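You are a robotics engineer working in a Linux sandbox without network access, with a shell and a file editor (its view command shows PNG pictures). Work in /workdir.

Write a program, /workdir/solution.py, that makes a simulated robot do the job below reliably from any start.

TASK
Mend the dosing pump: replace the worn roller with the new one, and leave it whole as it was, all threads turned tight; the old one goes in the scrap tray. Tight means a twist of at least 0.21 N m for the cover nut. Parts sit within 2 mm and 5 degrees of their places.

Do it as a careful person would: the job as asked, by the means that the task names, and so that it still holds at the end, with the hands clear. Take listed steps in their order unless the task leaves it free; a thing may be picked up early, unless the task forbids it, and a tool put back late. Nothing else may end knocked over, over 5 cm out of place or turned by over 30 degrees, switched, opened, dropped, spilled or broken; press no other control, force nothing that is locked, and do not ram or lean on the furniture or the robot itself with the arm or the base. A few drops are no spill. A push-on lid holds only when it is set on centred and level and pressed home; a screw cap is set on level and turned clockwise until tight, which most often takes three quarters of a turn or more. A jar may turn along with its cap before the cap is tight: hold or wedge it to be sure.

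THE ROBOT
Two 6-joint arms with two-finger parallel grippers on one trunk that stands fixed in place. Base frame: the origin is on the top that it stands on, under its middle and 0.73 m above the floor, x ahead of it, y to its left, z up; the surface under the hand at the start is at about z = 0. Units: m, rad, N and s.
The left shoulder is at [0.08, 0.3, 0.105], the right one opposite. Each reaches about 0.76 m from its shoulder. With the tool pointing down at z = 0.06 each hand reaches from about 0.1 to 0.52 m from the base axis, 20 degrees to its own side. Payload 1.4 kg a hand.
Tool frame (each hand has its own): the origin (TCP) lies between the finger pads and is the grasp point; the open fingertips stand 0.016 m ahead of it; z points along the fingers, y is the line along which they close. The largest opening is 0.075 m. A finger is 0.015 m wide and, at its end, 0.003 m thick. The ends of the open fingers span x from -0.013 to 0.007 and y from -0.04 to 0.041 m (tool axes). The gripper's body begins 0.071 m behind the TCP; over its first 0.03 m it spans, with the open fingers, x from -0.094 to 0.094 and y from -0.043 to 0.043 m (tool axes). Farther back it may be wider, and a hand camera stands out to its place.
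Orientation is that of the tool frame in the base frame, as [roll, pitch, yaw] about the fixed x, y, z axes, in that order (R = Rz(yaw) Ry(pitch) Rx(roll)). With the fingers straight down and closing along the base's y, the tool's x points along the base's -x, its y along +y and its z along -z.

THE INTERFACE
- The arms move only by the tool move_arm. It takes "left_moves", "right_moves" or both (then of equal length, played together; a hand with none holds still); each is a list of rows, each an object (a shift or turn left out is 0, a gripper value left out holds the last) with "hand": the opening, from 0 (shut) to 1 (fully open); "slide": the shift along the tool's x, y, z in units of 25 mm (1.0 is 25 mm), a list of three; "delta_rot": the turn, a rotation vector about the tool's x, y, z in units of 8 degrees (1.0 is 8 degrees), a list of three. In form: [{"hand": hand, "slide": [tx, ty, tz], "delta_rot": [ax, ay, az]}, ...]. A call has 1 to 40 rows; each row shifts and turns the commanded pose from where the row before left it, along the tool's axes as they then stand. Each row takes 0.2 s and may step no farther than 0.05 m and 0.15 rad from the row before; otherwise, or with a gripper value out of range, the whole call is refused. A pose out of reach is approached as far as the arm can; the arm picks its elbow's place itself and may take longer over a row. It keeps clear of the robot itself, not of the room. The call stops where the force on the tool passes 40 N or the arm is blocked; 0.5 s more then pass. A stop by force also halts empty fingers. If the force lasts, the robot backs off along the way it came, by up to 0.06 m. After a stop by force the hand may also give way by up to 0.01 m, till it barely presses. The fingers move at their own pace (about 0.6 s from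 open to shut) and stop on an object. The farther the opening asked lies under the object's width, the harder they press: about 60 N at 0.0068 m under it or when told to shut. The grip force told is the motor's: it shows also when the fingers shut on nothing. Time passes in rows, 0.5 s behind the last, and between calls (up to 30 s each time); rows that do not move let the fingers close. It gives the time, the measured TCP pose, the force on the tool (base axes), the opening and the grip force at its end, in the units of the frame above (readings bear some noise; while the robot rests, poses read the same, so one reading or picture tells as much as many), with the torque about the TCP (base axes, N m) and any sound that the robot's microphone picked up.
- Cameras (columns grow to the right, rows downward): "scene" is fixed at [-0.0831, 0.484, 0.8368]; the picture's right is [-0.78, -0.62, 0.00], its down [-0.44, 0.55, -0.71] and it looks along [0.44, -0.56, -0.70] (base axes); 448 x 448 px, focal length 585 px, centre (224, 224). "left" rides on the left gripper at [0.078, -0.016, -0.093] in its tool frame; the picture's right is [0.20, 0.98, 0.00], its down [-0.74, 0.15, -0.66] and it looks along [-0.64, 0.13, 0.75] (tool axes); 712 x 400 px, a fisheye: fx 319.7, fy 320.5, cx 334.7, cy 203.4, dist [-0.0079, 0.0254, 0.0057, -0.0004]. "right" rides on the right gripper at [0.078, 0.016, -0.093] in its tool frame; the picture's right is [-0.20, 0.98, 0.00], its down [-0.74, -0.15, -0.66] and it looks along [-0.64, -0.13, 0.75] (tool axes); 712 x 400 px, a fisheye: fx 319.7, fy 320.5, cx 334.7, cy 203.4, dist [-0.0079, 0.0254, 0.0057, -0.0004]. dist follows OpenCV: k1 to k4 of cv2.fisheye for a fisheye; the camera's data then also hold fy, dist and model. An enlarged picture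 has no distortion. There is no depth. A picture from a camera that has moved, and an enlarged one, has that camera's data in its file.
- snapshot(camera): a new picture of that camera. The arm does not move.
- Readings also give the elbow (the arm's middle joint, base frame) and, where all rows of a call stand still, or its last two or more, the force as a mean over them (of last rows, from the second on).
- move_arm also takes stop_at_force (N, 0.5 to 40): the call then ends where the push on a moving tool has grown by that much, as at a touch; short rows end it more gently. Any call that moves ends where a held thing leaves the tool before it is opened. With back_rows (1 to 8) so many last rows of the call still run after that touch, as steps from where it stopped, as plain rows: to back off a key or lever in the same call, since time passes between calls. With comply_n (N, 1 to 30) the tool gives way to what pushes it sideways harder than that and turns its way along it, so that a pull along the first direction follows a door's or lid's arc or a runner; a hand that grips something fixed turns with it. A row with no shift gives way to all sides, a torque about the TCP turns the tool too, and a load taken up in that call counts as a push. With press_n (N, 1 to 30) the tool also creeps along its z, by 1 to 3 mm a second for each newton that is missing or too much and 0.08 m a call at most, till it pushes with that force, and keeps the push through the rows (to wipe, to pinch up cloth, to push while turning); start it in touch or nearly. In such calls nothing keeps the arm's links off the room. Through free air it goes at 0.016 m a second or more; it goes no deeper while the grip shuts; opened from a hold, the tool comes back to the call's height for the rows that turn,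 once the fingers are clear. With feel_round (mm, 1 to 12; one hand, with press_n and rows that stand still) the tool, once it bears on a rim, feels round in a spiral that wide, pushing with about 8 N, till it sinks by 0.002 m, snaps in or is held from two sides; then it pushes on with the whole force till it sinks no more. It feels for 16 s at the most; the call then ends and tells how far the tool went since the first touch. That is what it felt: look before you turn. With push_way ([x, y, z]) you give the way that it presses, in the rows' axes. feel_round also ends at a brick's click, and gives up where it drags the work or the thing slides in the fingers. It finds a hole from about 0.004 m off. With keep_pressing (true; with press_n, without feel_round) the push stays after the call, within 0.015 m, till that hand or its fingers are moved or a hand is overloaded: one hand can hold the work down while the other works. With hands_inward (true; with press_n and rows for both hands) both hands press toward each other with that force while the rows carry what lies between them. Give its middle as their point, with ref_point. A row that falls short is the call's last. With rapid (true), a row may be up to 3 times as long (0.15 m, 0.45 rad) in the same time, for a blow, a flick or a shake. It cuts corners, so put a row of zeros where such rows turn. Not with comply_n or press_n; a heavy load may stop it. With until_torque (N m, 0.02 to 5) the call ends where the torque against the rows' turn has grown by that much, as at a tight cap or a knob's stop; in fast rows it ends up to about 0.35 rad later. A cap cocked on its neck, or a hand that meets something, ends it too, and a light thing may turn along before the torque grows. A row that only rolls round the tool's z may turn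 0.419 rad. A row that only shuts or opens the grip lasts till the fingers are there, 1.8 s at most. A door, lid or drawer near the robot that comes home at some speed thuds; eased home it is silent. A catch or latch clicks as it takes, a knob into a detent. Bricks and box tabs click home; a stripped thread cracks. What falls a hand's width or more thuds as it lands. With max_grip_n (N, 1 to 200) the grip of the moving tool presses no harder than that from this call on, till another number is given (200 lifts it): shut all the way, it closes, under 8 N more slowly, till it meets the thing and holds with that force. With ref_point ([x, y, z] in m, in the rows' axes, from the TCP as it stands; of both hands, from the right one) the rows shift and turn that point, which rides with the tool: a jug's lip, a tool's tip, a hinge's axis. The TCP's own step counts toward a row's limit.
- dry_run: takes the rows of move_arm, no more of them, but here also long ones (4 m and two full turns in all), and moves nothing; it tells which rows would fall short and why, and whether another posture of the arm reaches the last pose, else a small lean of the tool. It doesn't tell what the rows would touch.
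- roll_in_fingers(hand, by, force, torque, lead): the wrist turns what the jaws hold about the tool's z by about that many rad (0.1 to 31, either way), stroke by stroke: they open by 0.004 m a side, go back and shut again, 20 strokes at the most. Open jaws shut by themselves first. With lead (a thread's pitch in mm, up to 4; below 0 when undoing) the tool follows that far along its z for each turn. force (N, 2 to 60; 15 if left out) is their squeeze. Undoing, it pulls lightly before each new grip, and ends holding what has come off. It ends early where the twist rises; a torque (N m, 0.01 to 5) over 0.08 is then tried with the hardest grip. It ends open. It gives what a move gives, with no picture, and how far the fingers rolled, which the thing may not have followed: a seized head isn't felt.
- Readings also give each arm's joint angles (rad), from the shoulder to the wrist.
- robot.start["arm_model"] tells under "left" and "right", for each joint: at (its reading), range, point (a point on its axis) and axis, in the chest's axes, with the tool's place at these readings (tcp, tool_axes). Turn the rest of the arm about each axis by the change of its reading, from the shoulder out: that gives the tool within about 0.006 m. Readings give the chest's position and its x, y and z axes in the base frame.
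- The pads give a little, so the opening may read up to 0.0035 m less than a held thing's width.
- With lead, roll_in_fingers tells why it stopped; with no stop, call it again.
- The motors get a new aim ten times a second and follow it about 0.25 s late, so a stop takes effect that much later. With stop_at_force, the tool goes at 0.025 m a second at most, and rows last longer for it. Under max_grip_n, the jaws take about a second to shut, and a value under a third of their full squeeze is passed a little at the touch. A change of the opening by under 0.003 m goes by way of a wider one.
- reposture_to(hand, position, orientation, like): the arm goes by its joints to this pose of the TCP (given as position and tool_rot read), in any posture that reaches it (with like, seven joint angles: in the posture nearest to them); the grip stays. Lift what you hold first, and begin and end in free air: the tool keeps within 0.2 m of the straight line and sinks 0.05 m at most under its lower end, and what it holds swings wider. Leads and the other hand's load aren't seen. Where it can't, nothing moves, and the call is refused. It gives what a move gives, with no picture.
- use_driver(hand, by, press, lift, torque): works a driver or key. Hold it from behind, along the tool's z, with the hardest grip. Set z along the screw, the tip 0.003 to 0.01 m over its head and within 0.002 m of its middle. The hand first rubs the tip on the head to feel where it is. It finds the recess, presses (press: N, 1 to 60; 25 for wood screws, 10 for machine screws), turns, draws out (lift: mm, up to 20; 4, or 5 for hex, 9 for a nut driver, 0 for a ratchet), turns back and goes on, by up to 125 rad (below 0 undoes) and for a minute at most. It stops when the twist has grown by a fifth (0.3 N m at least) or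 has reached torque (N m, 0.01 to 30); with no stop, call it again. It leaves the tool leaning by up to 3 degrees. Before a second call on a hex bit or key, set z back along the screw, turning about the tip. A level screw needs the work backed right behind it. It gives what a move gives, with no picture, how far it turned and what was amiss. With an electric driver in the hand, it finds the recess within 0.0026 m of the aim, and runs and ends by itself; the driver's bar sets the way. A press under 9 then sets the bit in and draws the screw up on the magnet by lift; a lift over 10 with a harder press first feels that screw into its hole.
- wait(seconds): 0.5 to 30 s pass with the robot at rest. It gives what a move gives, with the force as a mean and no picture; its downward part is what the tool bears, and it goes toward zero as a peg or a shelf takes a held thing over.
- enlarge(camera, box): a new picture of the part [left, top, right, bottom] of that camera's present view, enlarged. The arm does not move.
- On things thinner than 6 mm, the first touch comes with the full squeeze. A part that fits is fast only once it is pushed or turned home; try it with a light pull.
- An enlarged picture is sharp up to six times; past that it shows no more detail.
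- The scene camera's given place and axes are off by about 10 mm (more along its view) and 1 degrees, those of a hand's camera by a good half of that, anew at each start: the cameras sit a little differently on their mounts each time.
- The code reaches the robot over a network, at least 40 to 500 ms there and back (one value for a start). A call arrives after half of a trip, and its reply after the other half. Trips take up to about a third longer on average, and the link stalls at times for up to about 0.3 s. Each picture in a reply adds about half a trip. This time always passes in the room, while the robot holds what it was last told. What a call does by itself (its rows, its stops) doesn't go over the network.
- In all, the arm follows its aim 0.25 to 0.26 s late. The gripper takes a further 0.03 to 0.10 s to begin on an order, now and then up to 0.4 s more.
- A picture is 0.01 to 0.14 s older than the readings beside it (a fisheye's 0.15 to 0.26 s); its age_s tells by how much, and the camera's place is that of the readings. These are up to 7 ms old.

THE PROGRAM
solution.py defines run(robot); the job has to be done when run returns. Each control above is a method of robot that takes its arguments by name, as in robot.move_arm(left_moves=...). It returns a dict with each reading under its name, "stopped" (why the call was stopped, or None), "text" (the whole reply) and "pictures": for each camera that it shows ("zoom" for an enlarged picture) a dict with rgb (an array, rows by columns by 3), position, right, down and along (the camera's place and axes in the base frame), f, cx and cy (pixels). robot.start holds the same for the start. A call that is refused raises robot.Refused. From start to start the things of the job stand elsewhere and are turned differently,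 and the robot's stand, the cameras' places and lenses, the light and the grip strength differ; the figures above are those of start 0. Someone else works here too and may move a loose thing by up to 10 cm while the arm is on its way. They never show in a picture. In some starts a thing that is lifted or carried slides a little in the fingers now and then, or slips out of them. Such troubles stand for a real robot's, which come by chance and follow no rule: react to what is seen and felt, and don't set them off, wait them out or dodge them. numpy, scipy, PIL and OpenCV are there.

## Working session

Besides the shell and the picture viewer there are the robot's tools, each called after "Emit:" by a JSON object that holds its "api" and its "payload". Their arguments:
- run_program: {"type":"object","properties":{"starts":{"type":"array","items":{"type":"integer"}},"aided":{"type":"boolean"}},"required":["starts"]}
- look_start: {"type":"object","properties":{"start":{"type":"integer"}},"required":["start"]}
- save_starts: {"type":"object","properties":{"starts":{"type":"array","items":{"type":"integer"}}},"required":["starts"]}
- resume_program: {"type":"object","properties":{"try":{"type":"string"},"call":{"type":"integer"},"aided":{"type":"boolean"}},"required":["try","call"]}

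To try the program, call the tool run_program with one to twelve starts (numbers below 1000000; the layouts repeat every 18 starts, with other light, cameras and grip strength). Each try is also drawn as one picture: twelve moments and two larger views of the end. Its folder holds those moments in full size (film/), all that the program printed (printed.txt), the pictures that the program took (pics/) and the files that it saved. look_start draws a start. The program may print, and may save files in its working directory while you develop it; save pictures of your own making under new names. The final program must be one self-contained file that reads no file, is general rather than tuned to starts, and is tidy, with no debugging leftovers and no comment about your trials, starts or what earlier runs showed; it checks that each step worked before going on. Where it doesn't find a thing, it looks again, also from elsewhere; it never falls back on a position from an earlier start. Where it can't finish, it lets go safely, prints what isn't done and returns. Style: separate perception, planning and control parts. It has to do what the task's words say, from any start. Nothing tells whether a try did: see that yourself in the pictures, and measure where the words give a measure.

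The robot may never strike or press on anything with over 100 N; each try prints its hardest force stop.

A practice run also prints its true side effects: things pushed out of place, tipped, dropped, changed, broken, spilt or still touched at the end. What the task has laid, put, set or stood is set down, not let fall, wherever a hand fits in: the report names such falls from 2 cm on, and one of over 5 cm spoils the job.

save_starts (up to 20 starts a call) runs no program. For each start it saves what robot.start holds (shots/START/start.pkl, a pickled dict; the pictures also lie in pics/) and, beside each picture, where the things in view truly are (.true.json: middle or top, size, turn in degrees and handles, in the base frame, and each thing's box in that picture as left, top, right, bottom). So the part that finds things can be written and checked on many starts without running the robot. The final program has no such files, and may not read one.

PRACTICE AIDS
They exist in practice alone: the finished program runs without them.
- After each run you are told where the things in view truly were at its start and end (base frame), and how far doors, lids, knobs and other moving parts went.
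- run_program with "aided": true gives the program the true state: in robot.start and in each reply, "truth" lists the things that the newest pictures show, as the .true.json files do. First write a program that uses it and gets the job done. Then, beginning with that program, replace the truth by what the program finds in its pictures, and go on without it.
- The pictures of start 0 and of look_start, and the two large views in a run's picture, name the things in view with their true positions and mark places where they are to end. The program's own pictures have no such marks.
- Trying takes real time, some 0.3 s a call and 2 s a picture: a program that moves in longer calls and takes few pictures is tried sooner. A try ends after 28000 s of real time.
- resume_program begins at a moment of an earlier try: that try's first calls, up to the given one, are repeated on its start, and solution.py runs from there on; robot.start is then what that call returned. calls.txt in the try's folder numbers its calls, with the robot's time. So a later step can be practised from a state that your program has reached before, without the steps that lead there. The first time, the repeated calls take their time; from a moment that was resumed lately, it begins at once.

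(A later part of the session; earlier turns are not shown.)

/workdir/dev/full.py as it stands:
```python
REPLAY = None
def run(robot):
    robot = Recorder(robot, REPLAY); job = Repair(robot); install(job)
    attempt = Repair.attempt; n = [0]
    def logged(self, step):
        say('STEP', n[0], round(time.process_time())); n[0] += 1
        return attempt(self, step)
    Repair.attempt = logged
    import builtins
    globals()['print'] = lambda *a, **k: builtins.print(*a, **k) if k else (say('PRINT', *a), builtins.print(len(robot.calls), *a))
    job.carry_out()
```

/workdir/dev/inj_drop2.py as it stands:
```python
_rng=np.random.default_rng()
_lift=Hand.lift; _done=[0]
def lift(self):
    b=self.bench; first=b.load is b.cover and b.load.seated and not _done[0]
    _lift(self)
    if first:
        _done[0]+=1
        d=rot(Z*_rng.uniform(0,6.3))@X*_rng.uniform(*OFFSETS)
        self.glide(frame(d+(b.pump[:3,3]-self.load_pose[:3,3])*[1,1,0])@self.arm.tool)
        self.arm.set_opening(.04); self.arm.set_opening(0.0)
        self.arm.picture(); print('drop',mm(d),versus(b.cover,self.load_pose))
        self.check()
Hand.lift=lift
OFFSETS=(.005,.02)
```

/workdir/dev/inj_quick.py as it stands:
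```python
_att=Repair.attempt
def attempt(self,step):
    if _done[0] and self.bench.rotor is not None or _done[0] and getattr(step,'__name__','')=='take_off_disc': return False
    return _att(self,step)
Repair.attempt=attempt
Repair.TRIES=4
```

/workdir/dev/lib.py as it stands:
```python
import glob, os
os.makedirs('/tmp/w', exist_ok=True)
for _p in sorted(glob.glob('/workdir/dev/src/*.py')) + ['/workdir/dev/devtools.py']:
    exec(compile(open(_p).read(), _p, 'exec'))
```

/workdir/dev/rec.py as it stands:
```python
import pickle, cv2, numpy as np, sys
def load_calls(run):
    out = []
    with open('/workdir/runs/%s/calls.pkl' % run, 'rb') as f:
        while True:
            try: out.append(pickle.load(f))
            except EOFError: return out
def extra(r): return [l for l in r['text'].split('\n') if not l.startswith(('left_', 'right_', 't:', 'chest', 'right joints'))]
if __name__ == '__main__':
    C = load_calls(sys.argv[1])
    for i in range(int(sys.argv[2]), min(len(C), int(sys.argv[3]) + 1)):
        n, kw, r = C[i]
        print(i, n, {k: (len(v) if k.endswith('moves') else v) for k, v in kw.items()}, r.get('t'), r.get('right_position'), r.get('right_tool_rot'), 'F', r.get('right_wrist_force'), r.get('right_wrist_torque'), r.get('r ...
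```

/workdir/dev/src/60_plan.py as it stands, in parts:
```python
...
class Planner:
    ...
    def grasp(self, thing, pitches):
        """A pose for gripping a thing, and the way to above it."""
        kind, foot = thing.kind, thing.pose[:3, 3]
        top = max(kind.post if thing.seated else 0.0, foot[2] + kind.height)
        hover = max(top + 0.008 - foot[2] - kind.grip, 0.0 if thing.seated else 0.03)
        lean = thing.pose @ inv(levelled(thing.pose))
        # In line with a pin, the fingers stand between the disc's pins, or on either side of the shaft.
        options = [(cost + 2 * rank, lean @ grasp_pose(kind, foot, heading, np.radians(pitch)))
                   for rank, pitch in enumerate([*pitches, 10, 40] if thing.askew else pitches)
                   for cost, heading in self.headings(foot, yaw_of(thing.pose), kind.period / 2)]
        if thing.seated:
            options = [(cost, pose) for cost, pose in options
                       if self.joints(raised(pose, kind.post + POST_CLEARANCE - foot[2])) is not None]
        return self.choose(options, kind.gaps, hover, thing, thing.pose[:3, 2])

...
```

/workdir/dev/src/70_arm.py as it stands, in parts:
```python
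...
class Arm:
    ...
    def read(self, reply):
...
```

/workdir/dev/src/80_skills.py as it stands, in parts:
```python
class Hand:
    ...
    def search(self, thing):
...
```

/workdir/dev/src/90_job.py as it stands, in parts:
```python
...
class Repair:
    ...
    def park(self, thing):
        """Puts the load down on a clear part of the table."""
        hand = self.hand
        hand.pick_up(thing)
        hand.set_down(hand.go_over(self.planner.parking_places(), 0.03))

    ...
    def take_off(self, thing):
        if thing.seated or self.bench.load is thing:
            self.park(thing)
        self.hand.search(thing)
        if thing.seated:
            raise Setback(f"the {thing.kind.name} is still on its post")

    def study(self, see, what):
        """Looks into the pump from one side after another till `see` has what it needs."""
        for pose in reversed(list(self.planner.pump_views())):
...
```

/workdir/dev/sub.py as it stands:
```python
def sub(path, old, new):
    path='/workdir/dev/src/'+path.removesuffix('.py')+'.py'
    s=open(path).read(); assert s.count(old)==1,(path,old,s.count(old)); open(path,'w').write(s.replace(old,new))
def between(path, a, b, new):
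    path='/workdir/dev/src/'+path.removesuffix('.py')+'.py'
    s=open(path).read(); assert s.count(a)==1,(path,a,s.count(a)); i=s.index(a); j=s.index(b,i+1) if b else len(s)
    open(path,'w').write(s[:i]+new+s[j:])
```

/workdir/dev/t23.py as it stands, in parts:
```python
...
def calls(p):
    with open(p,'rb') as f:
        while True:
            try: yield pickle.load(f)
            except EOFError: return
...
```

Emit:
{"api": "run_program", "payload": {"starts": [50,56,57,58,60,61], "aided": true}}

```text
start 50: the program ran to its end; ended at 314 s after 160 calls; force stops 0; side effects: none; picture: runs/027_start50/film.png
truly, at the start (base frame, m): roller middle [0.227, -0.06, 0.012], turned -123.0 degrees; roller middle [0.345, -0.077, 0.061], turned -90.0 degrees; roller middle [0.345, -0.043, 0.061], turned -90.0 degrees; rotor disc middle [0.335, -0.06, 0.082], turned -90.0 degrees; pump cover middle [0.335, -0.06, 0.077], turned -90.0 degrees; cover nut middle [0.335, -0.06, 0.117], turned -90.0 degrees; worn roller middle [0.315, -0.06, 0.061], turned -90.0 degrees; scrap top [0.2, 0.102, 0.004], turned 166.0 degrees; waste cup middle [0.465, 0.27, 0.028], turned -90.0 degrees; assay plate middle [0.355, 0.265, 0.009], turned -90.0 degrees; dye vial middle [0.468, 0.34, 0.031], turned -90.0 degrees; plate cover middle [0.365, 0.352, 0.011], turned -90.0 degrees; swing arm middle [0.405, 0.45, 0.12], turned to 0.0 degrees (shut 0.0, open 90.0); plate gripper middle [0.235, 0.335, 0.062], turned 90.0 degrees; pump leaflet middle [0.561, -0.203, 0.133], turned -90.0 degrees; scrap tray middle [0.2, 0.102, 0.014], turned 166.0 degrees
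truly, at the end (base frame, m): roller middle [0.227, -0.06, 0.012], turned -123.0 degrees; roller middle [0.345, -0.077, 0.061], turned -90.0 degrees; roller middle [0.345, -0.043, 0.061], turned -90.0 degrees; rotor disc middle [0.336, -0.06, 0.082], turned -90.0 degrees; pump cover middle [0.375, -0.294, 0.032], turned -139.0 degrees; cover nut middle [0.334, -0.215, 0.008], turned -138.0 degrees; worn roller middle [0.315, -0.06, 0.061], turned -90.0 degrees; scrap top [0.2, 0.102, 0.004], turned 166.0 degrees; waste cup middle [0.465, 0.27, 0.028], turned -90.0 degrees; assay plate middle [0.355, 0.265, 0.009], turned -90.0 degrees; dye vial middle [0.468, 0.34, 0.031], turned -90.0 degrees; plate cover middle [0.365, 0.352, 0.011], turned -90.0 degrees; swing arm middle [0.405, 0.45, 0.12], turned to 0.0 degrees (shut 0.0, open 90.0); plate gripper middle [0.235, 0.335, 0.062], turned 90.0 degrees; pump leaflet middle [0.561, -0.203, 0.133], turned -90.0 degrees; scrap tray middle [0.2, 0.102, 0.014], turned 166.0 degrees
truly, parts that move: swing arm turns from 0 (shut) to 90 (open) degrees: 0 at the start, 0 to 0 on the way, 0 at the end
136 drop [-6.4 -0.3  0. ] at [ -7.4   1.  154.8] yaw 0.6 tilt 0.3 | err [-7.4  1.  77.8] true yaw -94.0 tilt 0
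138 Setback: the cover slipped out of the fingers.
141 Setback: the cover is still on its post.
160 Not done: take off the rotor disc; put the worn roller in the scrap tray; put on the new roller; put back the rotor disc; put back the cover; put back and tighten the cover nut.

start 56: the program ran to its end; ended at 264 s after 117 calls; force stops 0; side effects: none; picture: runs/027_start56/film.png
truly, at the start (base frame, m): roller middle [0.333, -0.248, 0.012], turned 76.0 degrees; roller middle [0.295, -0.127, 0.061], turned -90.0 degrees; roller middle [0.295, -0.093, 0.061], turned -90.0 degrees; rotor disc middle [0.285, -0.11, 0.082], turned -90.0 degrees; pump cover middle [0.285, -0.11, 0.077], turned -90.0 degrees; cover nut middle [0.285, -0.11, 0.117], turned -90.0 degrees; worn roller middle [0.265, -0.11, 0.061], turned -90.0 degrees; scrap top [0.286, 0.081, 0.004], turned -124.0 degrees; dye vial middle [0.418, 0.29, 0.031], turned -90.0 degrees; swing arm middle [0.355, 0.4, 0.12], turned to 0.0 degrees (shut 0.0, open 90.0); waste cup middle [0.415, 0.22, 0.028], turned -90.0 degrees; plate cover middle [0.315, 0.302, 0.011], turned -90.0 degrees; assay plate middle [0.305, 0.215, 0.009], turned -90.0 degrees; plate gripper middle [0.185, 0.285, 0.062], turned 90.0 degrees; pump leaflet middle [0.509, -0.088, 0.133], turned -86.0 degrees; scrap tray middle [0.286, 0.081, 0.014], turned -124.0 degrees
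truly, at the end (base frame, m): roller middle [0.333, -0.248, 0.012], turned 76.0 degrees; roller middle [0.295, -0.127, 0.061], turned -90.0 degrees; roller middle [0.295, -0.093, 0.061], turned -90.0 degrees; rotor disc middle [0.285, -0.109, 0.082], turned -90.0 degrees; pump cover middle [0.287, -0.131, 0.094], turned -87.0 degrees; cover nut middle [0.136, -0.061, 0.008], turned -120.0 degrees; worn roller middle [0.265, -0.11, 0.061], turned -90.0 degrees; scrap top [0.286, 0.081, 0.004], turned -124.0 degrees; dye vial middle [0.418, 0.29, 0.031], turned -90.0 degrees; swing arm middle [0.355, 0.4, 0.12], turned to 0.0 degrees (shut 0.0, open 90.0); waste cup middle [0.415, 0.22, 0.028], turned -90.0 degrees; plate cover middle [0.315, 0.302, 0.011], turned -90.0 degrees; assay plate middle [0.305, 0.215, 0.009], turned -90.0 degrees; plate gripper middle [0.185, 0.285, 0.062], turned 90.0 degrees; scrap tray middle [0.286, 0.081, 0.014], turned -124.0 degrees; deck leaflet middle [0.544, 0.532, 0.133], turned -90.0 degrees
truly, parts that move: swing arm turns from 0 (shut) to 90 (open) degrees: 0 at the start, 0 to 0 on the way, 0 at the end
110 drop [  1.4 -10.2   0. ] at [  1.5 -11.7 156.3] yaw -0.1 tilt 0.1 | err [-0.5  9.3 62.3] true yaw -87.0 tilt 27
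112 Setback: the cover slipped out of the fingers.
117 Not done: take off the rotor disc; put the worn roller in the scrap tray; put on the new roller; put back the rotor disc; put back the cover; put back and tighten the cover nut.

start 57: the program ran to its end; ended at 271 s after 119 calls; force stops 0; side effects: none; picture: runs/027_start57/film.png
truly, at the start (base frame, m): roller middle [0.38, 0.0, 0.012], turned -35.0 degrees; roller middle [0.345, -0.127, 0.061], turned -90.0 degrees; roller middle [0.345, -0.093, 0.061], turned -90.0 degrees; rotor disc middle [0.335, -0.11, 0.082], turned -90.0 degrees; pump cover middle [0.335, -0.11, 0.077], turned -90.0 degrees; cover nut middle [0.335, -0.11, 0.117], turned -90.0 degrees; worn roller middle [0.315, -0.11, 0.061], turned -90.0 degrees; scrap top [0.138, 0.035, 0.004], turned -71.0 degrees; assay plate middle [0.355, 0.215, 0.009], turned -90.0 degrees; waste cup middle [0.465, 0.22, 0.028], turned -90.0 degrees; plate cover middle [0.365, 0.302, 0.011], turned -90.0 degrees; dye vial middle [0.468, 0.29, 0.031], turned -90.0 degrees; plate gripper middle [0.235, 0.285, 0.062], turned 90.0 degrees; swing arm middle [0.405, 0.4, 0.12], turned to 0.0 degrees (shut 0.0, open 90.0); pump leaflet middle [0.576, -0.09, 0.133], turned -96.0 degrees; scrap tray middle [0.138, 0.035, 0.014], turned -71.0 degrees
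truly, at the end (base frame, m): roller middle [0.38, 0.0, 0.012], turned -35.0 degrees; roller middle [0.345, -0.127, 0.061], turned -90.0 degrees; roller middle [0.345, -0.092, 0.061], turned -98.0 degrees; rotor disc middle [0.335, -0.11, 0.082], turned -90.0 degrees; pump cover middle [0.343, -0.085, 0.093], turned -90.0 degrees; cover nut middle [0.336, -0.262, 0.008], turned 177.0 degrees; worn roller middle [0.315, -0.11, 0.061], turned -131.0 degrees; scrap top [0.138, 0.035, 0.004], turned -71.0 degrees; assay plate middle [0.355, 0.215, 0.009], turned -90.0 degrees; waste cup middle [0.465, 0.22, 0.028], turned -90.0 degrees; plate cover middle [0.365, 0.302, 0.011], turned -90.0 degrees; dye vial middle [0.468, 0.29, 0.031], turned -90.0 degrees; plate gripper middle [0.235, 0.285, 0.062], turned 90.0 degrees; swing arm middle [0.405, 0.4, 0.12], turned to 0.0 degrees (shut 0.0, open 90.0); scrap tray middle [0.138, 0.035, 0.014], turned -71.0 degrees; pump leaflet middle [0.576, -0.09, 0.133], turned -96.0 degrees
truly, parts that move: swing arm turns from 0 (shut) to 90 (open) degrees: 0 at the start, 0 to 0 on the way, 0 at the end
112 drop [-3.8 13.1  0. ] at [ -4.9  12.  155.9] yaw 0.2 tilt 0.8 | err [-12.9 -13.   62.9] true yaw -90.0 tilt 25
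114 Setback: the cover slipped out of the fingers.
119 Not done: take off the rotor disc; put the worn roller in the scrap tray; put on the new roller; put back the rotor disc; put back the cover; put back and tighten the cover nut.

start 58: the program ran to its end; ended at 268 s after 115 calls; force stops 0; side effects: none; picture: runs/027_start58/film.png
truly, at the start (base frame, m): roller middle [0.252, 0.011, 0.012], turned 112.0 degrees; roller middle [0.295, -0.127, 0.061], turned -90.0 degrees; roller middle [0.295, -0.093, 0.061], turned -90.0 degrees; rotor disc middle [0.285, -0.11, 0.082], turned -90.0 degrees; pump cover middle [0.285, -0.11, 0.077], turned -90.0 degrees; cover nut middle [0.285, -0.11, 0.117], turned -90.0 degrees; worn roller middle [0.265, -0.11, 0.061], turned -90.0 degrees; scrap top [0.156, 0.094, 0.004], turned 108.0 degrees; dye vial middle [0.418, 0.29, 0.031], turned -90.0 degrees; swing arm middle [0.355, 0.4, 0.12], turned to 0.0 degrees (shut 0.0, open 90.0); waste cup middle [0.415, 0.22, 0.028], turned -90.0 degrees; plate cover middle [0.315, 0.302, 0.011], turned -90.0 degrees; assay plate middle [0.305, 0.215, 0.009], turned -90.0 degrees; plate gripper middle [0.185, 0.285, 0.062], turned 90.0 degrees; pump leaflet middle [0.508, -0.073, 0.133], turned -79.0 degrees; deck leaflet middle [0.544, 0.532, 0.133], turned -90.0 degrees
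truly, at the end (base frame, m): roller middle [0.252, 0.011, 0.012], turned 112.0 degrees; roller middle [0.295, -0.128, 0.061], turned -90.0 degrees; roller middle [0.295, -0.093, 0.061], turned -90.0 degrees; rotor disc middle [0.285, -0.11, 0.082], turned -90.0 degrees; pump cover middle [0.296, -0.087, 0.093], turned -90.0 degrees; cover nut middle [0.32, -0.266, 0.008], turned 167.0 degrees; worn roller middle [0.265, -0.11, 0.061], turned -90.0 degrees; scrap top [0.156, 0.094, 0.004], turned 108.0 degrees; dye vial middle [0.418, 0.29, 0.031], turned -90.0 degrees; swing arm middle [0.355, 0.4, 0.12], turned to 0.0 degrees (shut 0.0, open 90.0); waste cup middle [0.415, 0.22, 0.028], turned -90.0 degrees; plate cover middle [0.315, 0.302, 0.011], turned -90.0 degrees; assay plate middle [0.305, 0.215, 0.009], turned -90.0 degrees; plate gripper middle [0.185, 0.285, 0.062], turned 90.0 degrees; deck leaflet middle [0.544, 0.532, 0.133], turned -90.0 degrees; pump leaflet middle [0.508, -0.073, 0.133], turned -79.0 degrees
truly, parts that move: swing arm turns from 0 (shut) to 90 (open) degrees: 0 at the start, 0 to 0 on the way, 0 at the end
108 drop [ 6.6 14.1  0. ] at [  7.9  14.5 158.5] yaw 0.3 tilt 0.6 | err [-3.1 -8.5 65.5] true yaw -90.0 tilt 25
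110 Setback: the cover slipped out of the fingers.
115 Not done: take off the rotor disc; put the worn roller in the scrap tray; put on the new roller; put back the rotor disc; put back the cover; put back and tighten the cover nut.

start 60: the program ran to its end; ended at 285 s after 122 calls; force stops 0; side effects: none; picture: runs/027_start60/film.png
truly, at the start (base frame, m): roller middle [0.381, -0.038, 0.012], turned 102.0 degrees; roller middle [0.345, -0.177, 0.061], turned -90.0 degrees; roller middle [0.345, -0.143, 0.061], turned -90.0 degrees; rotor disc middle [0.335, -0.16, 0.082], turned -90.0 degrees; pump cover middle [0.335, -0.16, 0.077], turned -90.0 degrees; cover nut middle [0.335, -0.16, 0.117], turned -90.0 degrees; worn roller middle [0.315, -0.16, 0.061], turned -90.0 degrees; scrap top [0.19, 0.069, 0.004], turned -152.0 degrees; plate cover middle [0.365, 0.252, 0.011], turned -90.0 degrees; dye vial middle [0.468, 0.24, 0.031], turned -90.0 degrees; swing arm middle [0.405, 0.35, 0.12], turned to 0.0 degrees (shut 0.0, open 90.0); assay plate middle [0.355, 0.165, 0.009], turned -90.0 degrees; waste cup middle [0.465, 0.17, 0.028], turned -90.0 degrees; plate gripper middle [0.235, 0.235, 0.062], turned 90.0 degrees; pump leaflet middle [0.584, -0.232, 0.133], turned -78.0 degrees; scrap tray middle [0.19, 0.069, 0.014], turned -152.0 degrees
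truly, at the end (base frame, m): roller middle [0.381, -0.038, 0.012], turned 102.0 degrees; roller middle [0.345, -0.177, 0.061], turned -76.0 degrees; roller middle [0.345, -0.143, 0.061], turned -90.0 degrees; rotor disc middle [0.335, -0.16, 0.082], turned -90.0 degrees; pump cover middle [0.341, -0.166, 0.102], turned -86.0 degrees; cover nut middle [0.217, -0.066, 0.008], turned -116.0 degrees; worn roller middle [0.315, -0.16, 0.061], turned -90.0 degrees; scrap top [0.19, 0.069, 0.004], turned -152.0 degrees; plate cover middle [0.365, 0.252, 0.011], turned -90.0 degrees; dye vial middle [0.468, 0.24, 0.031], turned -90.0 degrees; swing arm middle [0.405, 0.35, 0.12], turned to 0.0 degrees (shut 0.0, open 90.0); assay plate middle [0.355, 0.165, 0.009], turned -90.0 degrees; waste cup middle [0.465, 0.17, 0.028], turned -90.0 degrees; plate gripper middle [0.235, 0.235, 0.062], turned 90.0 degrees; scrap tray middle [0.19, 0.069, 0.014], turned -152.0 degrees; pump leaflet middle [0.584, -0.232, 0.133], turned -78.0 degrees
truly, parts that move: swing arm turns from 0 (shut) to 90 (open) degrees: 0 at the start, 0 to 0 on the way, 0 at the end
115 drop [  6.7 -10.3   0. ] at [  6.2 -11.6 158.7] yaw -0.2 tilt 0.5 | err [ 0.2 -5.6 56.7] true yaw -86.0 tilt 20
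117 Setback: the cover slipped out of the fingers.
122 Not done: take off the rotor disc; put the worn roller in the scrap tray; put on the new roller; put back the rotor disc; put back the cover; put back and tighten the cover nut.

start 61: the program ran to its end; ended at 263 s after 122 calls; force stops 0; side effects: none; picture: runs/027_start61/film.png
truly, at the start (base frame, m): roller middle [0.233, -0.009, 0.012], turned -62.0 degrees; roller middle [0.295, -0.127, 0.061], turned -90.0 degrees; rotor disc middle [0.285, -0.11, 0.082], turned -90.0 degrees; pump cover middle [0.285, -0.11, 0.077], turned -90.0 degrees; cover nut middle [0.285, -0.11, 0.117], turned -90.0 degrees; worn roller middle [0.265, -0.11, 0.061], turned -90.0 degrees; scrap top [0.254, 0.106, 0.004], turned 76.0 degrees; dye vial middle [0.418, 0.29, 0.031], turned -90.0 degrees; swing arm middle [0.355, 0.4, 0.12], turned to 0.0 degrees (shut 0.0, open 90.0); waste cup middle [0.415, 0.22, 0.028], turned -90.0 degrees; plate cover middle [0.315, 0.302, 0.011], turned -90.0 degrees; pump leaflet middle [0.52, -0.202, 0.133], turned -100.0 degrees; assay plate middle [0.305, 0.215, 0.009], turned -90.0 degrees; plate gripper middle [0.185, 0.285, 0.062], turned 90.0 degrees; scrap tray middle [0.254, 0.106, 0.014], turned 76.0 degrees; deck leaflet middle [0.544, 0.532, 0.133], turned -90.0 degrees
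truly, at the end (base frame, m): roller middle [0.233, -0.009, 0.012], turned -62.0 degrees; roller middle [0.295, -0.127, 0.061], turned -90.0 degrees; rotor disc middle [0.285, -0.109, 0.082], turned -90.0 degrees; pump cover middle [0.278, -0.088, 0.093], turned -92.0 degrees; cover nut middle [0.14, -0.056, 0.008], turned -128.0 degrees; worn roller middle [0.265, -0.11, 0.061], turned -90.0 degrees; scrap top [0.254, 0.106, 0.004], turned 76.0 degrees; dye vial middle [0.418, 0.29, 0.031], turned -90.0 degrees; swing arm middle [0.355, 0.4, 0.12], turned to 0.0 degrees (shut 0.0, open 90.0); waste cup middle [0.415, 0.22, 0.028], turned -90.0 degrees; plate cover middle [0.315, 0.302, 0.011], turned -90.0 degrees; assay plate middle [0.305, 0.215, 0.009], turned -90.0 degrees; plate gripper middle [0.185, 0.285, 0.062], turned 90.0 degrees; pump leaflet middle [0.52, -0.202, 0.133], turned -100.0 degrees; scrap tray middle [0.254, 0.106, 0.014], turned 76.0 degrees; deck leaflet middle [0.544, 0.532, 0.133], turned -90.0 degrees
truly, parts that move: swing arm turns from 0 (shut) to 90 (open) degrees: 0 at the start, 0 to 0 on the way, 0 at the end
115 drop [ 3.8 -8.6  0. ] at [  4.9  -8.1 157.9] yaw 0.3 tilt 0.4 | err [ 11.9 -30.1  64.9] true yaw -92.0 tilt 26
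117 Setback: the cover slipped out of the fingers.
122 Not done: take off the rotor disc; put the worn roller in the scrap tray; put on the new roller; put back the rotor disc; put back the cover; put back and tighten the cover nut.
```

```bash
cd /workdir/dev; cat > /tmp/e.py <<'E'
from sub import *
sub('90_job','''        if thing.seated or self.bench.load is thing:
            self.park(thing)
        self.hand.search(thing)
        if thing.seated:
''','''        self.hand.search(thing)
        if thing.seated or thing.askew or self.bench.load is thing:
            self.park(thing)
            self.hand.search(thing)
        if thing.seated or thing.askew:
''')
sub('60_plan','[*pitches, 10, 40]','[*pitches, 10, 40, 0]')
E
PYTHONPATH=. python3 /tmp/e.py; python3 build.py devtools.py trace.py inj_drop2.py inj_quick.py full.py
```

```text
(no output)
```

Emit:
{"api": "run_program", "payload": {"starts": [50,56,57,58,60,61], "aided": true}}

```text
start 50: the program ran to its end; ended at 307 s after 157 calls; force stops 0; side effects: none; picture: runs/028_start50/film.png
truly, at the start (base frame, m): roller middle [0.227, -0.06, 0.012], turned -123.0 degrees; roller middle [0.345, -0.077, 0.061], turned -90.0 degrees; roller middle [0.345, -0.043, 0.061], turned -90.0 degrees; rotor disc middle [0.335, -0.06, 0.082], turned -90.0 degrees; pump cover middle [0.335, -0.06, 0.077], turned -90.0 degrees; cover nut middle [0.335, -0.06, 0.117], turned -90.0 degrees; worn roller middle [0.315, -0.06, 0.061], turned -90.0 degrees; scrap top [0.2, 0.102, 0.004], turned 166.0 degrees; waste cup middle [0.465, 0.27, 0.028], turned -90.0 degrees; assay plate middle [0.355, 0.265, 0.009], turned -90.0 degrees; dye vial middle [0.468, 0.34, 0.031], turned -90.0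 degrees; plate cover middle [0.365, 0.352, 0.011], turned -90.0 degrees; swing arm middle [0.405, 0.45, 0.12], turned to 0.0 degrees (shut 0.0, open 90.0); plate gripper middle [0.235, 0.335, 0.062], turned 90.0 degrees; pump leaflet middle [0.561, -0.203, 0.133], turned -90.0 degrees; scrap tray middle [0.2, 0.102, 0.014], turned 166.0 degrees
truly, at the end (base frame, m): roller middle [0.227, -0.06, 0.012], turned -123.0 degrees; roller middle [0.345, -0.077, 0.061], turned -90.0 degrees; roller middle [0.345, -0.043, 0.061], turned -90.0 degrees; rotor disc middle [0.335, -0.06, 0.082], turned -90.0 degrees; pump cover middle [0.384, -0.295, 0.032], turned -143.0 degrees; cover nut middle [0.335, -0.213, 0.008], turned -138.0 degrees; worn roller middle [0.315, -0.06, 0.061], turned -90.0 degrees; scrap top [0.2, 0.102, 0.004], turned 166.0 degrees; waste cup middle [0.465, 0.27, 0.028], turned -90.0 degrees; assay plate middle [0.355, 0.265, 0.009], turned -90.0 degrees; dye vial middle [0.468, 0.34, 0.031], turned -90.0 degrees; plate cover middle [0.365, 0.352, 0.011], turned -90.0 degrees; swing arm middle [0.405, 0.45, 0.12], turned to 0.0 degrees (shut 0.0, open 90.0); plate gripper middle [0.235, 0.335, 0.062], turned 90.0 degrees; pump leaflet middle [0.561, -0.203, 0.133], turned -90.0 degrees; scrap tray middle [0.2, 0.102, 0.014], turned 166.0 degrees
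truly, parts that move: swing arm turns from 0 (shut) to 90 (open) degrees: 0 at the start, 0 to 0 on the way, 0 at the end
132 drop [ -3.9 -10.4   0. ] at [ -4.4  -9.  155.3] yaw 0.5 tilt 0.9 | err [-5.4 14.  62.3] true yaw -95.0 tilt 26
134 Setback: the cover slipped out of the fingers.
157 Not done: take off the rotor disc; put the worn roller in the scrap tray; put on the new roller; put back the rotor disc; put back the cover; put back and tighten the cover nut.

start 56: the program ran to its end; ended at 290 s after 133 calls; force stops 0; side effects: none; picture: runs/028_start56/film.png
truly, at the start (base frame, m): roller middle [0.333, -0.248, 0.012], turned 76.0 degrees; roller middle [0.295, -0.127, 0.061], turned -90.0 degrees; roller middle [0.295, -0.093, 0.061], turned -90.0 degrees; rotor disc middle [0.285, -0.11, 0.082], turned -90.0 degrees; pump cover middle [0.285, -0.11, 0.077], turned -90.0 degrees; cover nut middle [0.285, -0.11, 0.117], turned -90.0 degrees; worn roller middle [0.265, -0.11, 0.061], turned -90.0 degrees; scrap top [0.286, 0.081, 0.004], turned -124.0 degrees; dye vial middle [0.418, 0.29, 0.031], turned -90.0 degrees; swing arm middle [0.355, 0.4, 0.12], turned to 0.0 degrees (shut 0.0, open 90.0); waste cup middle [0.415, 0.22, 0.028], turned -90.0 degrees; plate cover middle [0.315, 0.302, 0.011], turned -90.0 degrees; assay plate middle [0.305, 0.215, 0.009], turned -90.0 degrees; plate gripper middle [0.185, 0.285, 0.062], turned 90.0 degrees; pump leaflet middle [0.509, -0.088, 0.133], turned -86.0 degrees; scrap tray middle [0.286, 0.081, 0.014], turned -124.0 degrees
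truly, at the end (base frame, m): roller middle [0.333, -0.248, 0.012], turned 76.0 degrees; roller middle [0.295, -0.127, 0.061], turned -90.0 degrees; roller middle [0.295, -0.093, 0.061], turned -91.0 degrees; rotor disc middle [0.285, -0.11, 0.082], turned -90.0 degrees; pump cover middle [0.152, 0.036, 0.032], turned -55.0 degrees; cover nut middle [0.137, -0.061, 0.008], turned -130.0 degrees; worn roller middle [0.265, -0.11, 0.061], turned -90.0 degrees; scrap top [0.286, 0.081, 0.004], turned -124.0 degrees; dye vial middle [0.418, 0.29, 0.031], turned -90.0 degrees; swing arm middle [0.355, 0.4, 0.12], turned to 0.0 degrees (shut 0.0, open 90.0); waste cup middle [0.415, 0.22, 0.028], turned -90.0 degrees; plate cover middle [0.315, 0.302, 0.011], turned -90.0 degrees; assay plate middle [0.305, 0.215, 0.009], turned -90.0 degrees; plate gripper middle [0.185, 0.285, 0.062], turned 90.0 degrees; scrap tray middle [0.286, 0.081, 0.014], turned -124.0 degrees; deck leaflet middle [0.544, 0.532, 0.133], turned -90.0 degrees
truly, parts that move: swing arm turns from 0 (shut) to 90 (open) degrees: 0 at the start, 0 to 0 on the way, 0 at the end
106 drop [-3.   7.4  0. ] at [ -3.1   6.3 154.5] yaw -0.3 tilt 0.6 | err [-26.1   0.3  61.5] true yaw -99.0 tilt 26
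108 Setback: the cover slipped out of the fingers.
133 Not done: take off the rotor disc; put the worn roller in the scrap tray; put on the new roller; put back the rotor disc; put back the cover; put back and tighten the cover nut.

start 57: the program ran to its end; ended at 307 s after 144 calls; force stops 0; side effects: none; picture: runs/028_start57/film.png
truly, at the start (base frame, m): roller middle [0.38, 0.0, 0.012], turned -35.0 degrees; roller middle [0.345, -0.127, 0.061], turned -90.0 degrees; roller middle [0.345, -0.093, 0.061], turned -90.0 degrees; rotor disc middle [0.335, -0.11, 0.082], turned -90.0 degrees; pump cover middle [0.335, -0.11, 0.077], turned -90.0 degrees; cover nut middle [0.335, -0.11, 0.117], turned -90.0 degrees; worn roller middle [0.315, -0.11, 0.061], turned -90.0 degrees; scrap top [0.138, 0.035, 0.004], turned -71.0 degrees; assay plate middle [0.355, 0.215, 0.009], turned -90.0 degrees; waste cup middle [0.465, 0.22, 0.028], turned -90.0 degrees; plate cover middle [0.365, 0.302, 0.011], turned -90.0 degrees; dye vial middle [0.468, 0.29, 0.031], turned -90.0 degrees; plate gripper middle [0.235, 0.285, 0.062], turned 90.0 degrees; swing arm middle [0.405, 0.4, 0.12], turned to 0.0 degrees (shut 0.0, open 90.0); pump leaflet middle [0.576, -0.09, 0.133], turned -96.0 degrees; scrap tray middle [0.138, 0.035, 0.014], turned -71.0 degrees
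truly, at the end (base frame, m): roller middle [0.38, 0.0, 0.012], turned -35.0 degrees; roller middle [0.345, -0.127, 0.061], turned -94.0 degrees; roller middle [0.345, -0.093, 0.061], turned -87.0 degrees; rotor disc middle [0.334, -0.11, 0.082], turned -90.0 degrees; pump cover middle [0.29, 0.049, 0.032], turned -60.0 degrees; cover nut middle [0.336, -0.262, 0.008], turned 174.0 degrees; worn roller middle [0.315, -0.11, 0.061], turned -89.0 degrees; scrap top [0.138, 0.035, 0.004], turned -71.0 degrees; assay plate middle [0.355, 0.215, 0.009], turned -90.0 degrees; waste cup middle [0.465, 0.22, 0.028], turned -90.0 degrees; plate cover middle [0.365, 0.302, 0.011], turned -90.0 degrees; dye vial middle [0.468, 0.29, 0.031], turned -90.0 degrees; plate gripper middle [0.235, 0.285, 0.062], turned 90.0 degrees; swing arm middle [0.405, 0.4, 0.12], turned to 0.0 degrees (shut 0.0, open 90.0); scrap tray middle [0.138, 0.035, 0.014], turned -71.0 degrees; pump leaflet middle [0.576, -0.09, 0.133], turned -96.0 degrees
truly, parts that move: swing arm turns from 0 (shut) to 90 (open) degrees: 0 at the start, 0 to 0 on the way, 0 at the end
115 drop [-6.8 -4.   0. ] at [ -7.9  -4.7 158.2] yaw 0.2 tilt 0.3 | err [-9.9 -4.7 55.2] true yaw -91.0 tilt 29
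117 Setback: the cover slipped out of the fingers.
144 Not done: take off the rotor disc; put the worn roller in the scrap tray; put on the new roller; put back the rotor disc; put back the cover; put back and tighten the cover nut.

start 58: the program ran to its end; ended at 266 s after 114 calls; force stops 0; side effects: none; picture: runs/028_start58/film.png
truly, at the start (base frame, m): roller middle [0.252, 0.011, 0.012], turned 112.0 degrees; roller middle [0.295, -0.127, 0.061], turned -90.0 degrees; roller middle [0.295, -0.093, 0.061], turned -90.0 degrees; rotor disc middle [0.285, -0.11, 0.082], turned -90.0 degrees; pump cover middle [0.285, -0.11, 0.077], turned -90.0 degrees; cover nut middle [0.285, -0.11, 0.117], turned -90.0 degrees; worn roller middle [0.265, -0.11, 0.061], turned -90.0 degrees; scrap top [0.156, 0.094, 0.004], turned 108.0 degrees; dye vial middle [0.418, 0.29, 0.031], turned -90.0 degrees; swing arm middle [0.355, 0.4, 0.12], turned to 0.0 degrees (shut 0.0, open 90.0); waste cup middle [0.415, 0.22, 0.028], turned -90.0 degrees; plate cover middle [0.315, 0.302, 0.011], turned -90.0 degrees; assay plate middle [0.305, 0.215, 0.009], turned -90.0 degrees; plate gripper middle [0.185, 0.285, 0.062], turned 90.0 degrees; pump leaflet middle [0.508, -0.073, 0.133], turned -79.0 degrees; deck leaflet middle [0.544, 0.532, 0.133], turned -90.0 degrees
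truly, at the end (base frame, m): roller middle [0.252, 0.011, 0.012], turned 112.0 degrees; roller middle [0.295, -0.127, 0.061], turned -90.0 degrees; roller middle [0.295, -0.092, 0.061], turned -90.0 degrees; rotor disc middle [0.285, -0.109, 0.082], turned -90.0 degrees; pump cover middle [0.272, -0.127, 0.093], turned -91.0 degrees; cover nut middle [0.319, -0.266, 0.008], turned 168.0 degrees; worn roller middle [0.265, -0.11, 0.061], turned -90.0 degrees; scrap top [0.156, 0.094, 0.004], turned 108.0 degrees; dye vial middle [0.418, 0.29, 0.031], turned -90.0 degrees; swing arm middle [0.355, 0.4, 0.12], turned to 0.0 degrees (shut 0.0, open 90.0); waste cup middle [0.415, 0.22, 0.028], turned -90.0 degrees; plate cover middle [0.315, 0.302, 0.011], turned -90.0 degrees; assay plate middle [0.305, 0.215, 0.009], turned -90.0 degrees; plate gripper middle [0.185, 0.285, 0.062], turned 90.0 degrees; deck leaflet middle [0.544, 0.532, 0.133], turned -90.0 degrees; pump leaflet middle [0.508, -0.073, 0.133], turned -79.0 degrees
truly, parts that move: swing arm turns from 0 (shut) to 90 (open) degrees: 0 at the start, 0 to 0 on the way, 0 at the end
107 drop [ -9.  -15.3   0. ] at [ -9.5 -15.7 157.2] yaw 0.4 tilt 0.3 | err [ 3.5  1.3 64.2] true yaw -91.0 tilt 27
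109 Setback: the cover slipped out of the fingers.
112 Setback: there is no clear way for the hand.
112 Setback: there is no clear way for the hand.
112 Setback: there is no clear way for the hand.
114 Not done: take off the cover; take off the rotor disc; put the worn roller in the scrap tray; put on the new roller; put back the rotor disc; put back the cover; put back and tighten the cover nut.

start 60: the program ran to its end; ended at 330 s after 152 calls; force stops 0; side effects: none; picture: runs/028_start60/film.png
truly, at the start (base frame, m): roller middle [0.381, -0.038, 0.012], turned 102.0 degrees; roller middle [0.345, -0.177, 0.061], turned -90.0 degrees; roller middle [0.345, -0.143, 0.061], turned -90.0 degrees; rotor disc middle [0.335, -0.16, 0.082], turned -90.0 degrees; pump cover middle [0.335, -0.16, 0.077], turned -90.0 degrees; cover nut middle [0.335, -0.16, 0.117], turned -90.0 degrees; worn roller middle [0.315, -0.16, 0.061], turned -90.0 degrees; scrap top [0.19, 0.069, 0.004], turned -152.0 degrees; plate cover middle [0.365, 0.252, 0.011], turned -90.0 degrees; dye vial middle [0.468, 0.24, 0.031], turned -90.0 degrees; swing arm middle [0.405, 0.35, 0.12], turned to 0.0 degrees (shut 0.0, open 90.0); assay plate middle [0.355, 0.165, 0.009], turned -90.0 degrees; waste cup middle [0.465, 0.17, 0.028], turned -90.0 degrees; plate gripper middle [0.235, 0.235, 0.062], turned 90.0 degrees; pump leaflet middle [0.584, -0.232, 0.133], turned -78.0 degrees; scrap tray middle [0.19, 0.069, 0.014], turned -152.0 degrees
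truly, at the end (base frame, m): roller middle [0.381, -0.038, 0.012], turned 102.0 degrees; roller middle [0.345, -0.177, 0.061], turned -90.0 degrees; roller middle [0.345, -0.143, 0.061], turned -90.0 degrees; rotor disc middle [0.335, -0.16, 0.082], turned -89.0 degrees; pump cover middle [0.295, -0.022, 0.032], turned -59.0 degrees; cover nut middle [0.207, -0.066, 0.008], turned -133.0 degrees; worn roller middle [0.315, -0.16, 0.061], turned -89.0 degrees; scrap top [0.19, 0.069, 0.004], turned -152.0 degrees; plate cover middle [0.365, 0.252, 0.011], turned -90.0 degrees; dye vial middle [0.468, 0.24, 0.031], turned -90.0 degrees; swing arm middle [0.405, 0.35, 0.12], turned to 0.0 degrees (shut 0.0, open 90.0); assay plate middle [0.355, 0.165, 0.009], turned -90.0 degrees; waste cup middle [0.465, 0.17, 0.028], turned -90.0 degrees; plate gripper middle [0.235, 0.235, 0.062], turned 90.0 degrees; scrap tray middle [0.19, 0.069, 0.014], turned -152.0 degrees; pump leaflet middle [0.584, -0.232, 0.133], turned -78.0 degrees
truly, parts that move: swing arm turns from 0 (shut) to 90 (open) degrees: 0 at the start, 0 to 0 on the way, 0 at the end
110 drop [-4.7 18.1  0. ] at [ -6.1  17.1 157.6] yaw -0.1 tilt 1.0 | err [-1.1 -1.9 63.6] true yaw -86.0 tilt 28
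112 Setback: the cover slipped out of the fingers.
129 Setback: the cover slipped out of the fingers.
152 Not done: take off the rotor disc; put the worn roller in the scrap tray; put on the new roller; put back the rotor disc; put back the cover; put back and tighten the cover nut.

start 61: the program ran to its end; ended at 286 s after 140 calls; force stops 0; side effects: none; picture: runs/028_start61/film.png
truly, at the start (base frame, m): roller middle [0.233, -0.009, 0.012], turned -62.0 degrees; roller middle [0.295, -0.127, 0.061], turned -90.0 degrees; rotor disc middle [0.285, -0.11, 0.082], turned -90.0 degrees; pump cover middle [0.285, -0.11, 0.077], turned -90.0 degrees; cover nut middle [0.285, -0.11, 0.117], turned -90.0 degrees; worn roller middle [0.265, -0.11, 0.061], turned -90.0 degrees; scrap top [0.254, 0.106, 0.004], turned 76.0 degrees; dye vial middle [0.418, 0.29, 0.031], turned -90.0 degrees; swing arm middle [0.355, 0.4, 0.12], turned to 0.0 degrees (shut 0.0, open 90.0); waste cup middle [0.415, 0.22, 0.028], turned -90.0 degrees; plate cover middle [0.315, 0.302, 0.011], turned -90.0 degrees; pump leaflet middle [0.52, -0.202, 0.133], turned -100.0 degrees; assay plate middle [0.305, 0.215, 0.009], turned -90.0 degrees; plate gripper middle [0.185, 0.285, 0.062], turned 90.0 degrees; scrap tray middle [0.254, 0.106, 0.014], turned 76.0 degrees; deck leaflet middle [0.544, 0.532, 0.133], turned -90.0 degrees
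truly, at the end (base frame, m): roller middle [0.233, -0.009, 0.012], turned -62.0 degrees; roller middle [0.295, -0.127, 0.061], turned -90.0 degrees; rotor disc middle [0.286, -0.11, 0.082], turned -90.0 degrees; pump cover middle [0.317, -0.286, 0.032], turned -134.0 degrees; cover nut middle [0.141, -0.055, 0.008], turned -129.0 degrees; worn roller middle [0.265, -0.11, 0.061], turned -91.0 degrees; scrap top [0.254, 0.106, 0.004], turned 76.0 degrees; dye vial middle [0.418, 0.29, 0.031], turned -90.0 degrees; swing arm middle [0.355, 0.4, 0.12], turned to 0.0 degrees (shut 0.0, open 90.0); waste cup middle [0.415, 0.22, 0.028], turned -90.0 degrees; plate cover middle [0.315, 0.302, 0.011], turned -90.0 degrees; assay plate middle [0.305, 0.215, 0.009], turned -90.0 degrees; plate gripper middle [0.185, 0.285, 0.062], turned 90.0 degrees; pump leaflet middle [0.52, -0.202, 0.133], turned -100.0 degrees; scrap tray middle [0.254, 0.106, 0.014], turned 76.0 degrees; deck leaflet middle [0.544, 0.532, 0.133], turned -90.0 degrees
truly, parts that move: swing arm turns from 0 (shut) to 90 (open) degrees: 0 at the start, 0 to 0 on the way, 0 at the end
115 drop [-11.3  -0.1   0. ] at [-10.6  -1.1 158.6] yaw 0.3 tilt 0.6 | err [-10.6  -1.1  81.6] true yaw -91.0 tilt 0
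117 Setback: the cover slipped out of the fingers.
140 Not done: take off the rotor disc; put the worn roller in the scrap tray; put on the new roller; put back the rotor disc; put back the cover; put back and tighten the cover nut.
```

```bash
cd /workdir/dev; ./L 028_start60 112 152 210; grep -c . ../runs/028_start58/log.txt; ./L 028_start58 109 114 200; ./L 028_start57 117 144 200 | grep -v "settle\|> "
```

```text
 112  ! the cover slipped out of the fingers
 112 PRINT Setback: the cover slipped out of the fingers.
 115  find_on_post cover True score 0.80 n 191 moved [ 0.7 -1.5  0.7] [-2.4  2.1 -0. ] at [-5.1 18.5 93.7] yaw -1.1 tilt 27.7 | err [-0.1 -0.5 -0.3] true yaw -86.0 tilt 28
 118  see_again cover True tone -0.07 score 0.86 n 201 moved [0.6 0.2 0.5] [ 0.2 -0.5 -0. ] at [-4.7 18.6 94.2] yaw -1.3 tilt 27.6 | err [ 0.3 -0.4  0.2] true yaw -86.0 tilt 28
 118  settle miss [ 0.2  0.9 -0.9] [ 0.5  0.1 -0.4] head 30.8
 120  see_again cover True tone -0.24 score 0.81 n 183 moved [0.2 0.  0.3] [ 0. -0. -0.] at [-4.6 18.7 94.5] yaw -1.3 tilt 27.6 | err [ 0.4 -0.3  0.5] true yaw -86.0 tilt 28
 122  settle miss [-0.4  0.6 -0.7] [-0.2  0.1  0.2] head 30.7
 123 shut cover F [0.9, 1.8, 0.0] T [-0.04 -0.02  0.01] gap 25.3 pitch 29.2
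 125  see_load True score 0.78 n 170 moved [0.3 0.5 0.1] [ 0.1 -0.   0. ] at [ -2.4  19.5 118.1] yaw -1.7 tilt 27.3 | err [ 0.6 -0.5  1.1] true yaw -86.0 tilt 27
 127     reply: stopped in row 8 (right hand): the held thing left the tool; the commanded pose is now the measured one ['stopped in row 8 (right hand): the held thing left the tool; the commanded pose is now t
 129  ! the cover slipped out of the fingers
 129 PRINT Setback: the cover slipped out of the fingers.
 132  find_on_post cover True score 0.80 n 177 moved [-2.1  1.7 -0. ] [ 1.5 -1.6  0. ] at [-12.9  18.1  93.5] yaw -3.3 tilt 25.5 | err [-0.9  0.1  0.5] true yaw -78.0 tilt 26
 135  see_again cover True tone -0.01 score 0.83 n 190 moved [ 0.9 -0.4  0.8] [-0.5 -0.5 -0. ] at [-12.3  18.   94.2] yaw -3.5 tilt 26.2 | err [-0.3 -0.   1.2] true yaw -78.0 tilt 26
 135  settle miss [-2.2 -1.1 -0.6] [ 0.7  0.9 -0.6] head 27.3
 137  see_again cover True tone -0.0 score 0.77 n 175 moved [ 0.2 -0.3 -0.1] [-0.1 -0.  -0. ] at [-12.1  17.7  94.1] yaw -3.5 tilt 26.3 | err [-0.1 -0.3  1.1] true yaw -78.0 tilt 26
 138  settle miss [-0.1  0.  -0.9] [-0.   0.3  0.2] head 27.3
 139 shut cover F [1.1, 2.6, 1.4] T [-0.01  0.06 -0.02] gap 25.9 pitch 34.0
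 141  see_load True score 0.79 n 172 moved [0.9 0.5 0.4] [ 0.1 -0.2  0.1] at [-11.1  17.3 117.4] yaw -3.4 tilt 26.3 | err [ 0.9 -0.7  0.4] true yaw -78.0 tilt 26
 144  see_load True score 0.82 n 180 moved [-0.1 -0.1  0. ] [-0.1  0.   0. ] at [-39.2 136.4  56.1] yaw 16.4 tilt 0.9 | err [0.8 0.4 1.1] true yaw -59.0 tilt 1
 146  press z 0.0 depth 4.0 -> 0.3 off [0.8 1.3] F [2.9, 1.7, 2.8] T [-0.09  0.23 -0.01] gap 25.9 at [-39.3 139.8  32.3] yaw 16.6 tilt 0.4 | err [0.7 1.8 0.3] true yaw -59.0 tilt 0
 150  see_again cover True tone 0.7 score 0.81 n 188 moved [-0.3 -0.2  1.1] [ 0.5 -0.2  0. ] at [-39.5 139.9  33.1] yaw 16.6 tilt 0.0 | err [0.5 1.9 1.1] true yaw -59.0 tilt 0
 150 STEP 4 17
 150 STEP 5 17
 152 PRINT Not done: take off the rotor disc; put the worn roller in the scrap tray; put on the new roller; put back the rotor disc; put back the cover; put back and tighten the cover nut.
143
 109  ! the cover slipped out of the fingers
 109 PRINT Setback: the cover slipped out of the fingers.
 112  find_on_post cover True score 0.79 n 195 moved [6.3 3.2 3.7] [6.5 2.  0. ] at [-13.6 -17.5  94.2] yaw 1.9 tilt 27.3 | err [-0.6 -0.5  1.2] true yaw -91.0 tilt 27
 112  ! there is no clear way for the hand
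 112 PRINT Setback: there is no clear way for the hand.
 112  ! there is no clear way for the hand
 112 PRINT Setback: there is no clear way for the hand.
 112  ! there is no clear way for the hand
 112 PRINT Setback: there is no clear way for the hand.
 112 STEP 4 12
 114 PRINT Not done: take off the cover; take off the rotor disc; put the worn roller in the scrap tray; put on the new roller; put back the rotor disc; put back the cover; put back and tighten the co
 117  ! the cover slipped out of the fingers
 117 PRINT Setback: the cover slipped out of the fingers.
 120  find_on_post cover False score 0.59 n 136 moved [-6.9 -1.8  1.4] [-5.2 12.5  0. ] unknown true [  2.   0. 103.] tilt 29
 120  find cover score 0.36 n 85 moved [14.7 -2.7  0.2] [ 0.1  0.2 -0.1] unknown true [  2.   0. 103.] tilt 29
 123  find_on_post cover True score 0.72 n 167 moved [-7.4 -1.5  0.8] [-1.9 14.2 -0. ] at [  2.6  -0.5 102.3] yaw 0.3 tilt 26.2 | err [ 0.6 -0.5 -0.7] true yaw -91.0 tilt 29
 126  see_again cover True tone -0.17 score 0.86 n 189 moved [-3.1  1.7  0.3] [ 1.7  2.9 -0. ] at [  1.    0.3 101.8] yaw 0.3 tilt 29.0 | err [-1.   0.3 -1.2] true yaw -91.0 tilt 29
 128  see_again cover True tone -0.2 score 0.80 n 163 moved [0.2 0.  0.8] [ 0.  -0.2 -0. ] at [  1.    0.4 102.7] yaw 0.3 tilt 28.9 | err [-1.   0.4 -0.3] true yaw -91.0 tilt 29
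 131 shut cover F [-2.1, -0.9, 0.2] T [0.02 0.   0.  ] gap 26.2 pitch 14.5
 133  see_load True score 0.75 n 164 moved [0.7 0.2 0.5] [ 0.3 -0.2 -0.1] at [  3.1   1.5 127.7] yaw 0.2 tilt 28.2 | err [-0.9  0.5 -0.3] true yaw -91.0 tilt 29
 136  see_load True score 0.71 n 155 moved [-0.1 -0.1 -0.2] [-0.2  0.1 -0. ] at [-48.4 154.8  60.6] yaw 31.8 tilt 1.0 | err [ 0.6 -0.2  1.6] true yaw -59.0 tilt 2
 142  see_again cover True tone 0.71 score 0.87 n 206 moved [-0.7  0.5  1.6] [ 0.7 -0.1  0. ] at [-46.4 160.4  33.6] yaw 31.7 tilt 0.0 | err [-1.4  1.4  1.6] true yaw -60.0 tilt 0
 142 STEP 4 16
 142 STEP 5 16
 144 PRINT Not done: take off the rotor disc; put the worn roller in the scrap tray; put on the new roller; put back the rotor disc; put back the cover; put back and tighten the cover nut.
```

```bash
cd /workdir/dev; grep "shut cover F" ../runs/025_start60/log.txt ../runs/028_start60/log.txt | cut -c1-160; python3 rec.py 028_start60 126 129 | cut -c1-400; python3 - <<'E'
exec(open('/workdir/dev/lib.py').read())
C=load_calls('/workdir/runs/028_start60/calls.pkl')
print(C[127][2]['text'][:900]); 
for r in C[127][1]['right_moves'][:10]: print(np.round(r['slide'],2),np.round(r['delta_rot'],2))
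print(C[125][2]['right_position'],C[125][2]['right_tool_rot'])
E
```

```text
../runs/025_start60/log.txt: 111 shut cover F [2.2, 2.6, 1.4] T [-0.11  0.04 -0.03] gap 26.0 pitch 20.0
../runs/025_start60/log.txt: 229 shut cover F [-0.4, -0.1, 4.0] T [-0.06  0.05 -0.01] gap 25.9 pitch 20.0
../runs/028_start60/log.txt: 104 shut cover F [2.3, 2.0, 1.0] T [-0.04  0.01 -0.08] gap 26.0 pitch 19.8
../runs/028_start60/log.txt: 123 shut cover F [0.9, 1.8, 0.0] T [-0.04 -0.02  0.01] gap 25.3 pitch 29.2
../runs/028_start60/log.txt: 139 shut cover F [1.1, 2.6, 1.4] T [-0.01  0.06 -0.02] gap 25.9 pitch 34.0
126 dry_run {'right_moves': 16} None None None F None None None ['every row is in reach']
127 move_arm {'right_moves': 16} 293.3 [0.3141, -0.0854, 0.176] [-2.91, 0.251, -2.473] F [0.0, -1.9, -1.1] [0.05, -0.01, 0.04] 0.0 ['stopped in row 8 (right hand): the held thing left the tool; the commanded pose is now the measured one']
128 move_arm {'right_moves': 2} 294.4 [0.3139, -0.0852, 0.176] [-2.91, 0.251, -2.473] F [0.2, -0.2, -0.5] [0.01, -0.04, 0.03] 0.0 []
129 move_arm {'right_moves': 2} 295.7 [0.314, -0.0853, 0.176] [-2.91, 0.251, -2.473] F [1.9, 0.7, 0.7] [0.0, 0.02, 0.01] 0.0379 []
t: 293.3
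left_position: [0.3879, 0.2201, 0.1254]
left_tool_rot: [-3.129, -0.012, 3.14]
left_wrist_force: [0.0, 0.1, -0.5]
left_wrist_torque: [0.01, 0.01, 0.01]
left_finger_gap: 0.075
left_grasp_force: 0.0
left_joint angles: [0.206, 0.435, 0.0, 1.293, 1.422, 1.557, 0.204]
left_elbow: [0.1879, 0.2731, 0.3441]
right_position: [0.3141, -0.0854, 0.176]
right_tool_rot: [-2.91, 0.251, -2.473]
right_wrist_force: [0.0, -1.9, -1.1]
right_wrist_torque: [0.05, -0.01, 0.04]
right_finger_gap: 0.0
right_grasp_force: 42.5
right_joint angles: [0.815, 0.213, 0.0, 1.386, 1.326, 1.836, 0.147]
right_elbow: [0.1119, -0.245, 0.363]
right joints allow a turn about the tool's z of: [1.92, -2.269]
chest position: [-0.0001, -0.0, 0.105]
chest axes: [[1.0, 0.0, 0.0], [0.0, 1.0, 0.0], [0.0, 0.0, 1.0]]
stopped in row 8 (right hand): the held thing left the tool; the commanded pose is now the measured one
[-0.17 -0.2  -0.4 ] [ 0.01 -0.    0.02]
[-0.16 -0.33 -0.71] [ 0.  0. -0.]
[0. 0. 0.] [-0. -0. -0.]
[0. 0. 0.] [ 0.  0. -0.]
[-0.26  0.89 -0.16] [-0.8  -0.31 -0.11]
[-0.2   0.81 -0.06] [-0.73 -0.2  -0.12]
[-0.28  0.82 -0.04] [-0.74 -0.23 -0.15]
[-0.3   0.81 -0.02] [-0.73 -0.24 -0.18]
[-0.31  0.81 -0.01] [-0.73 -0.25 -0.21]
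[0. 0. 0.] [ 0.  0. -0.]Traceback (most recent call last):
  File "<stdin>", line 5, in <module>
KeyError: 'right_position'
```

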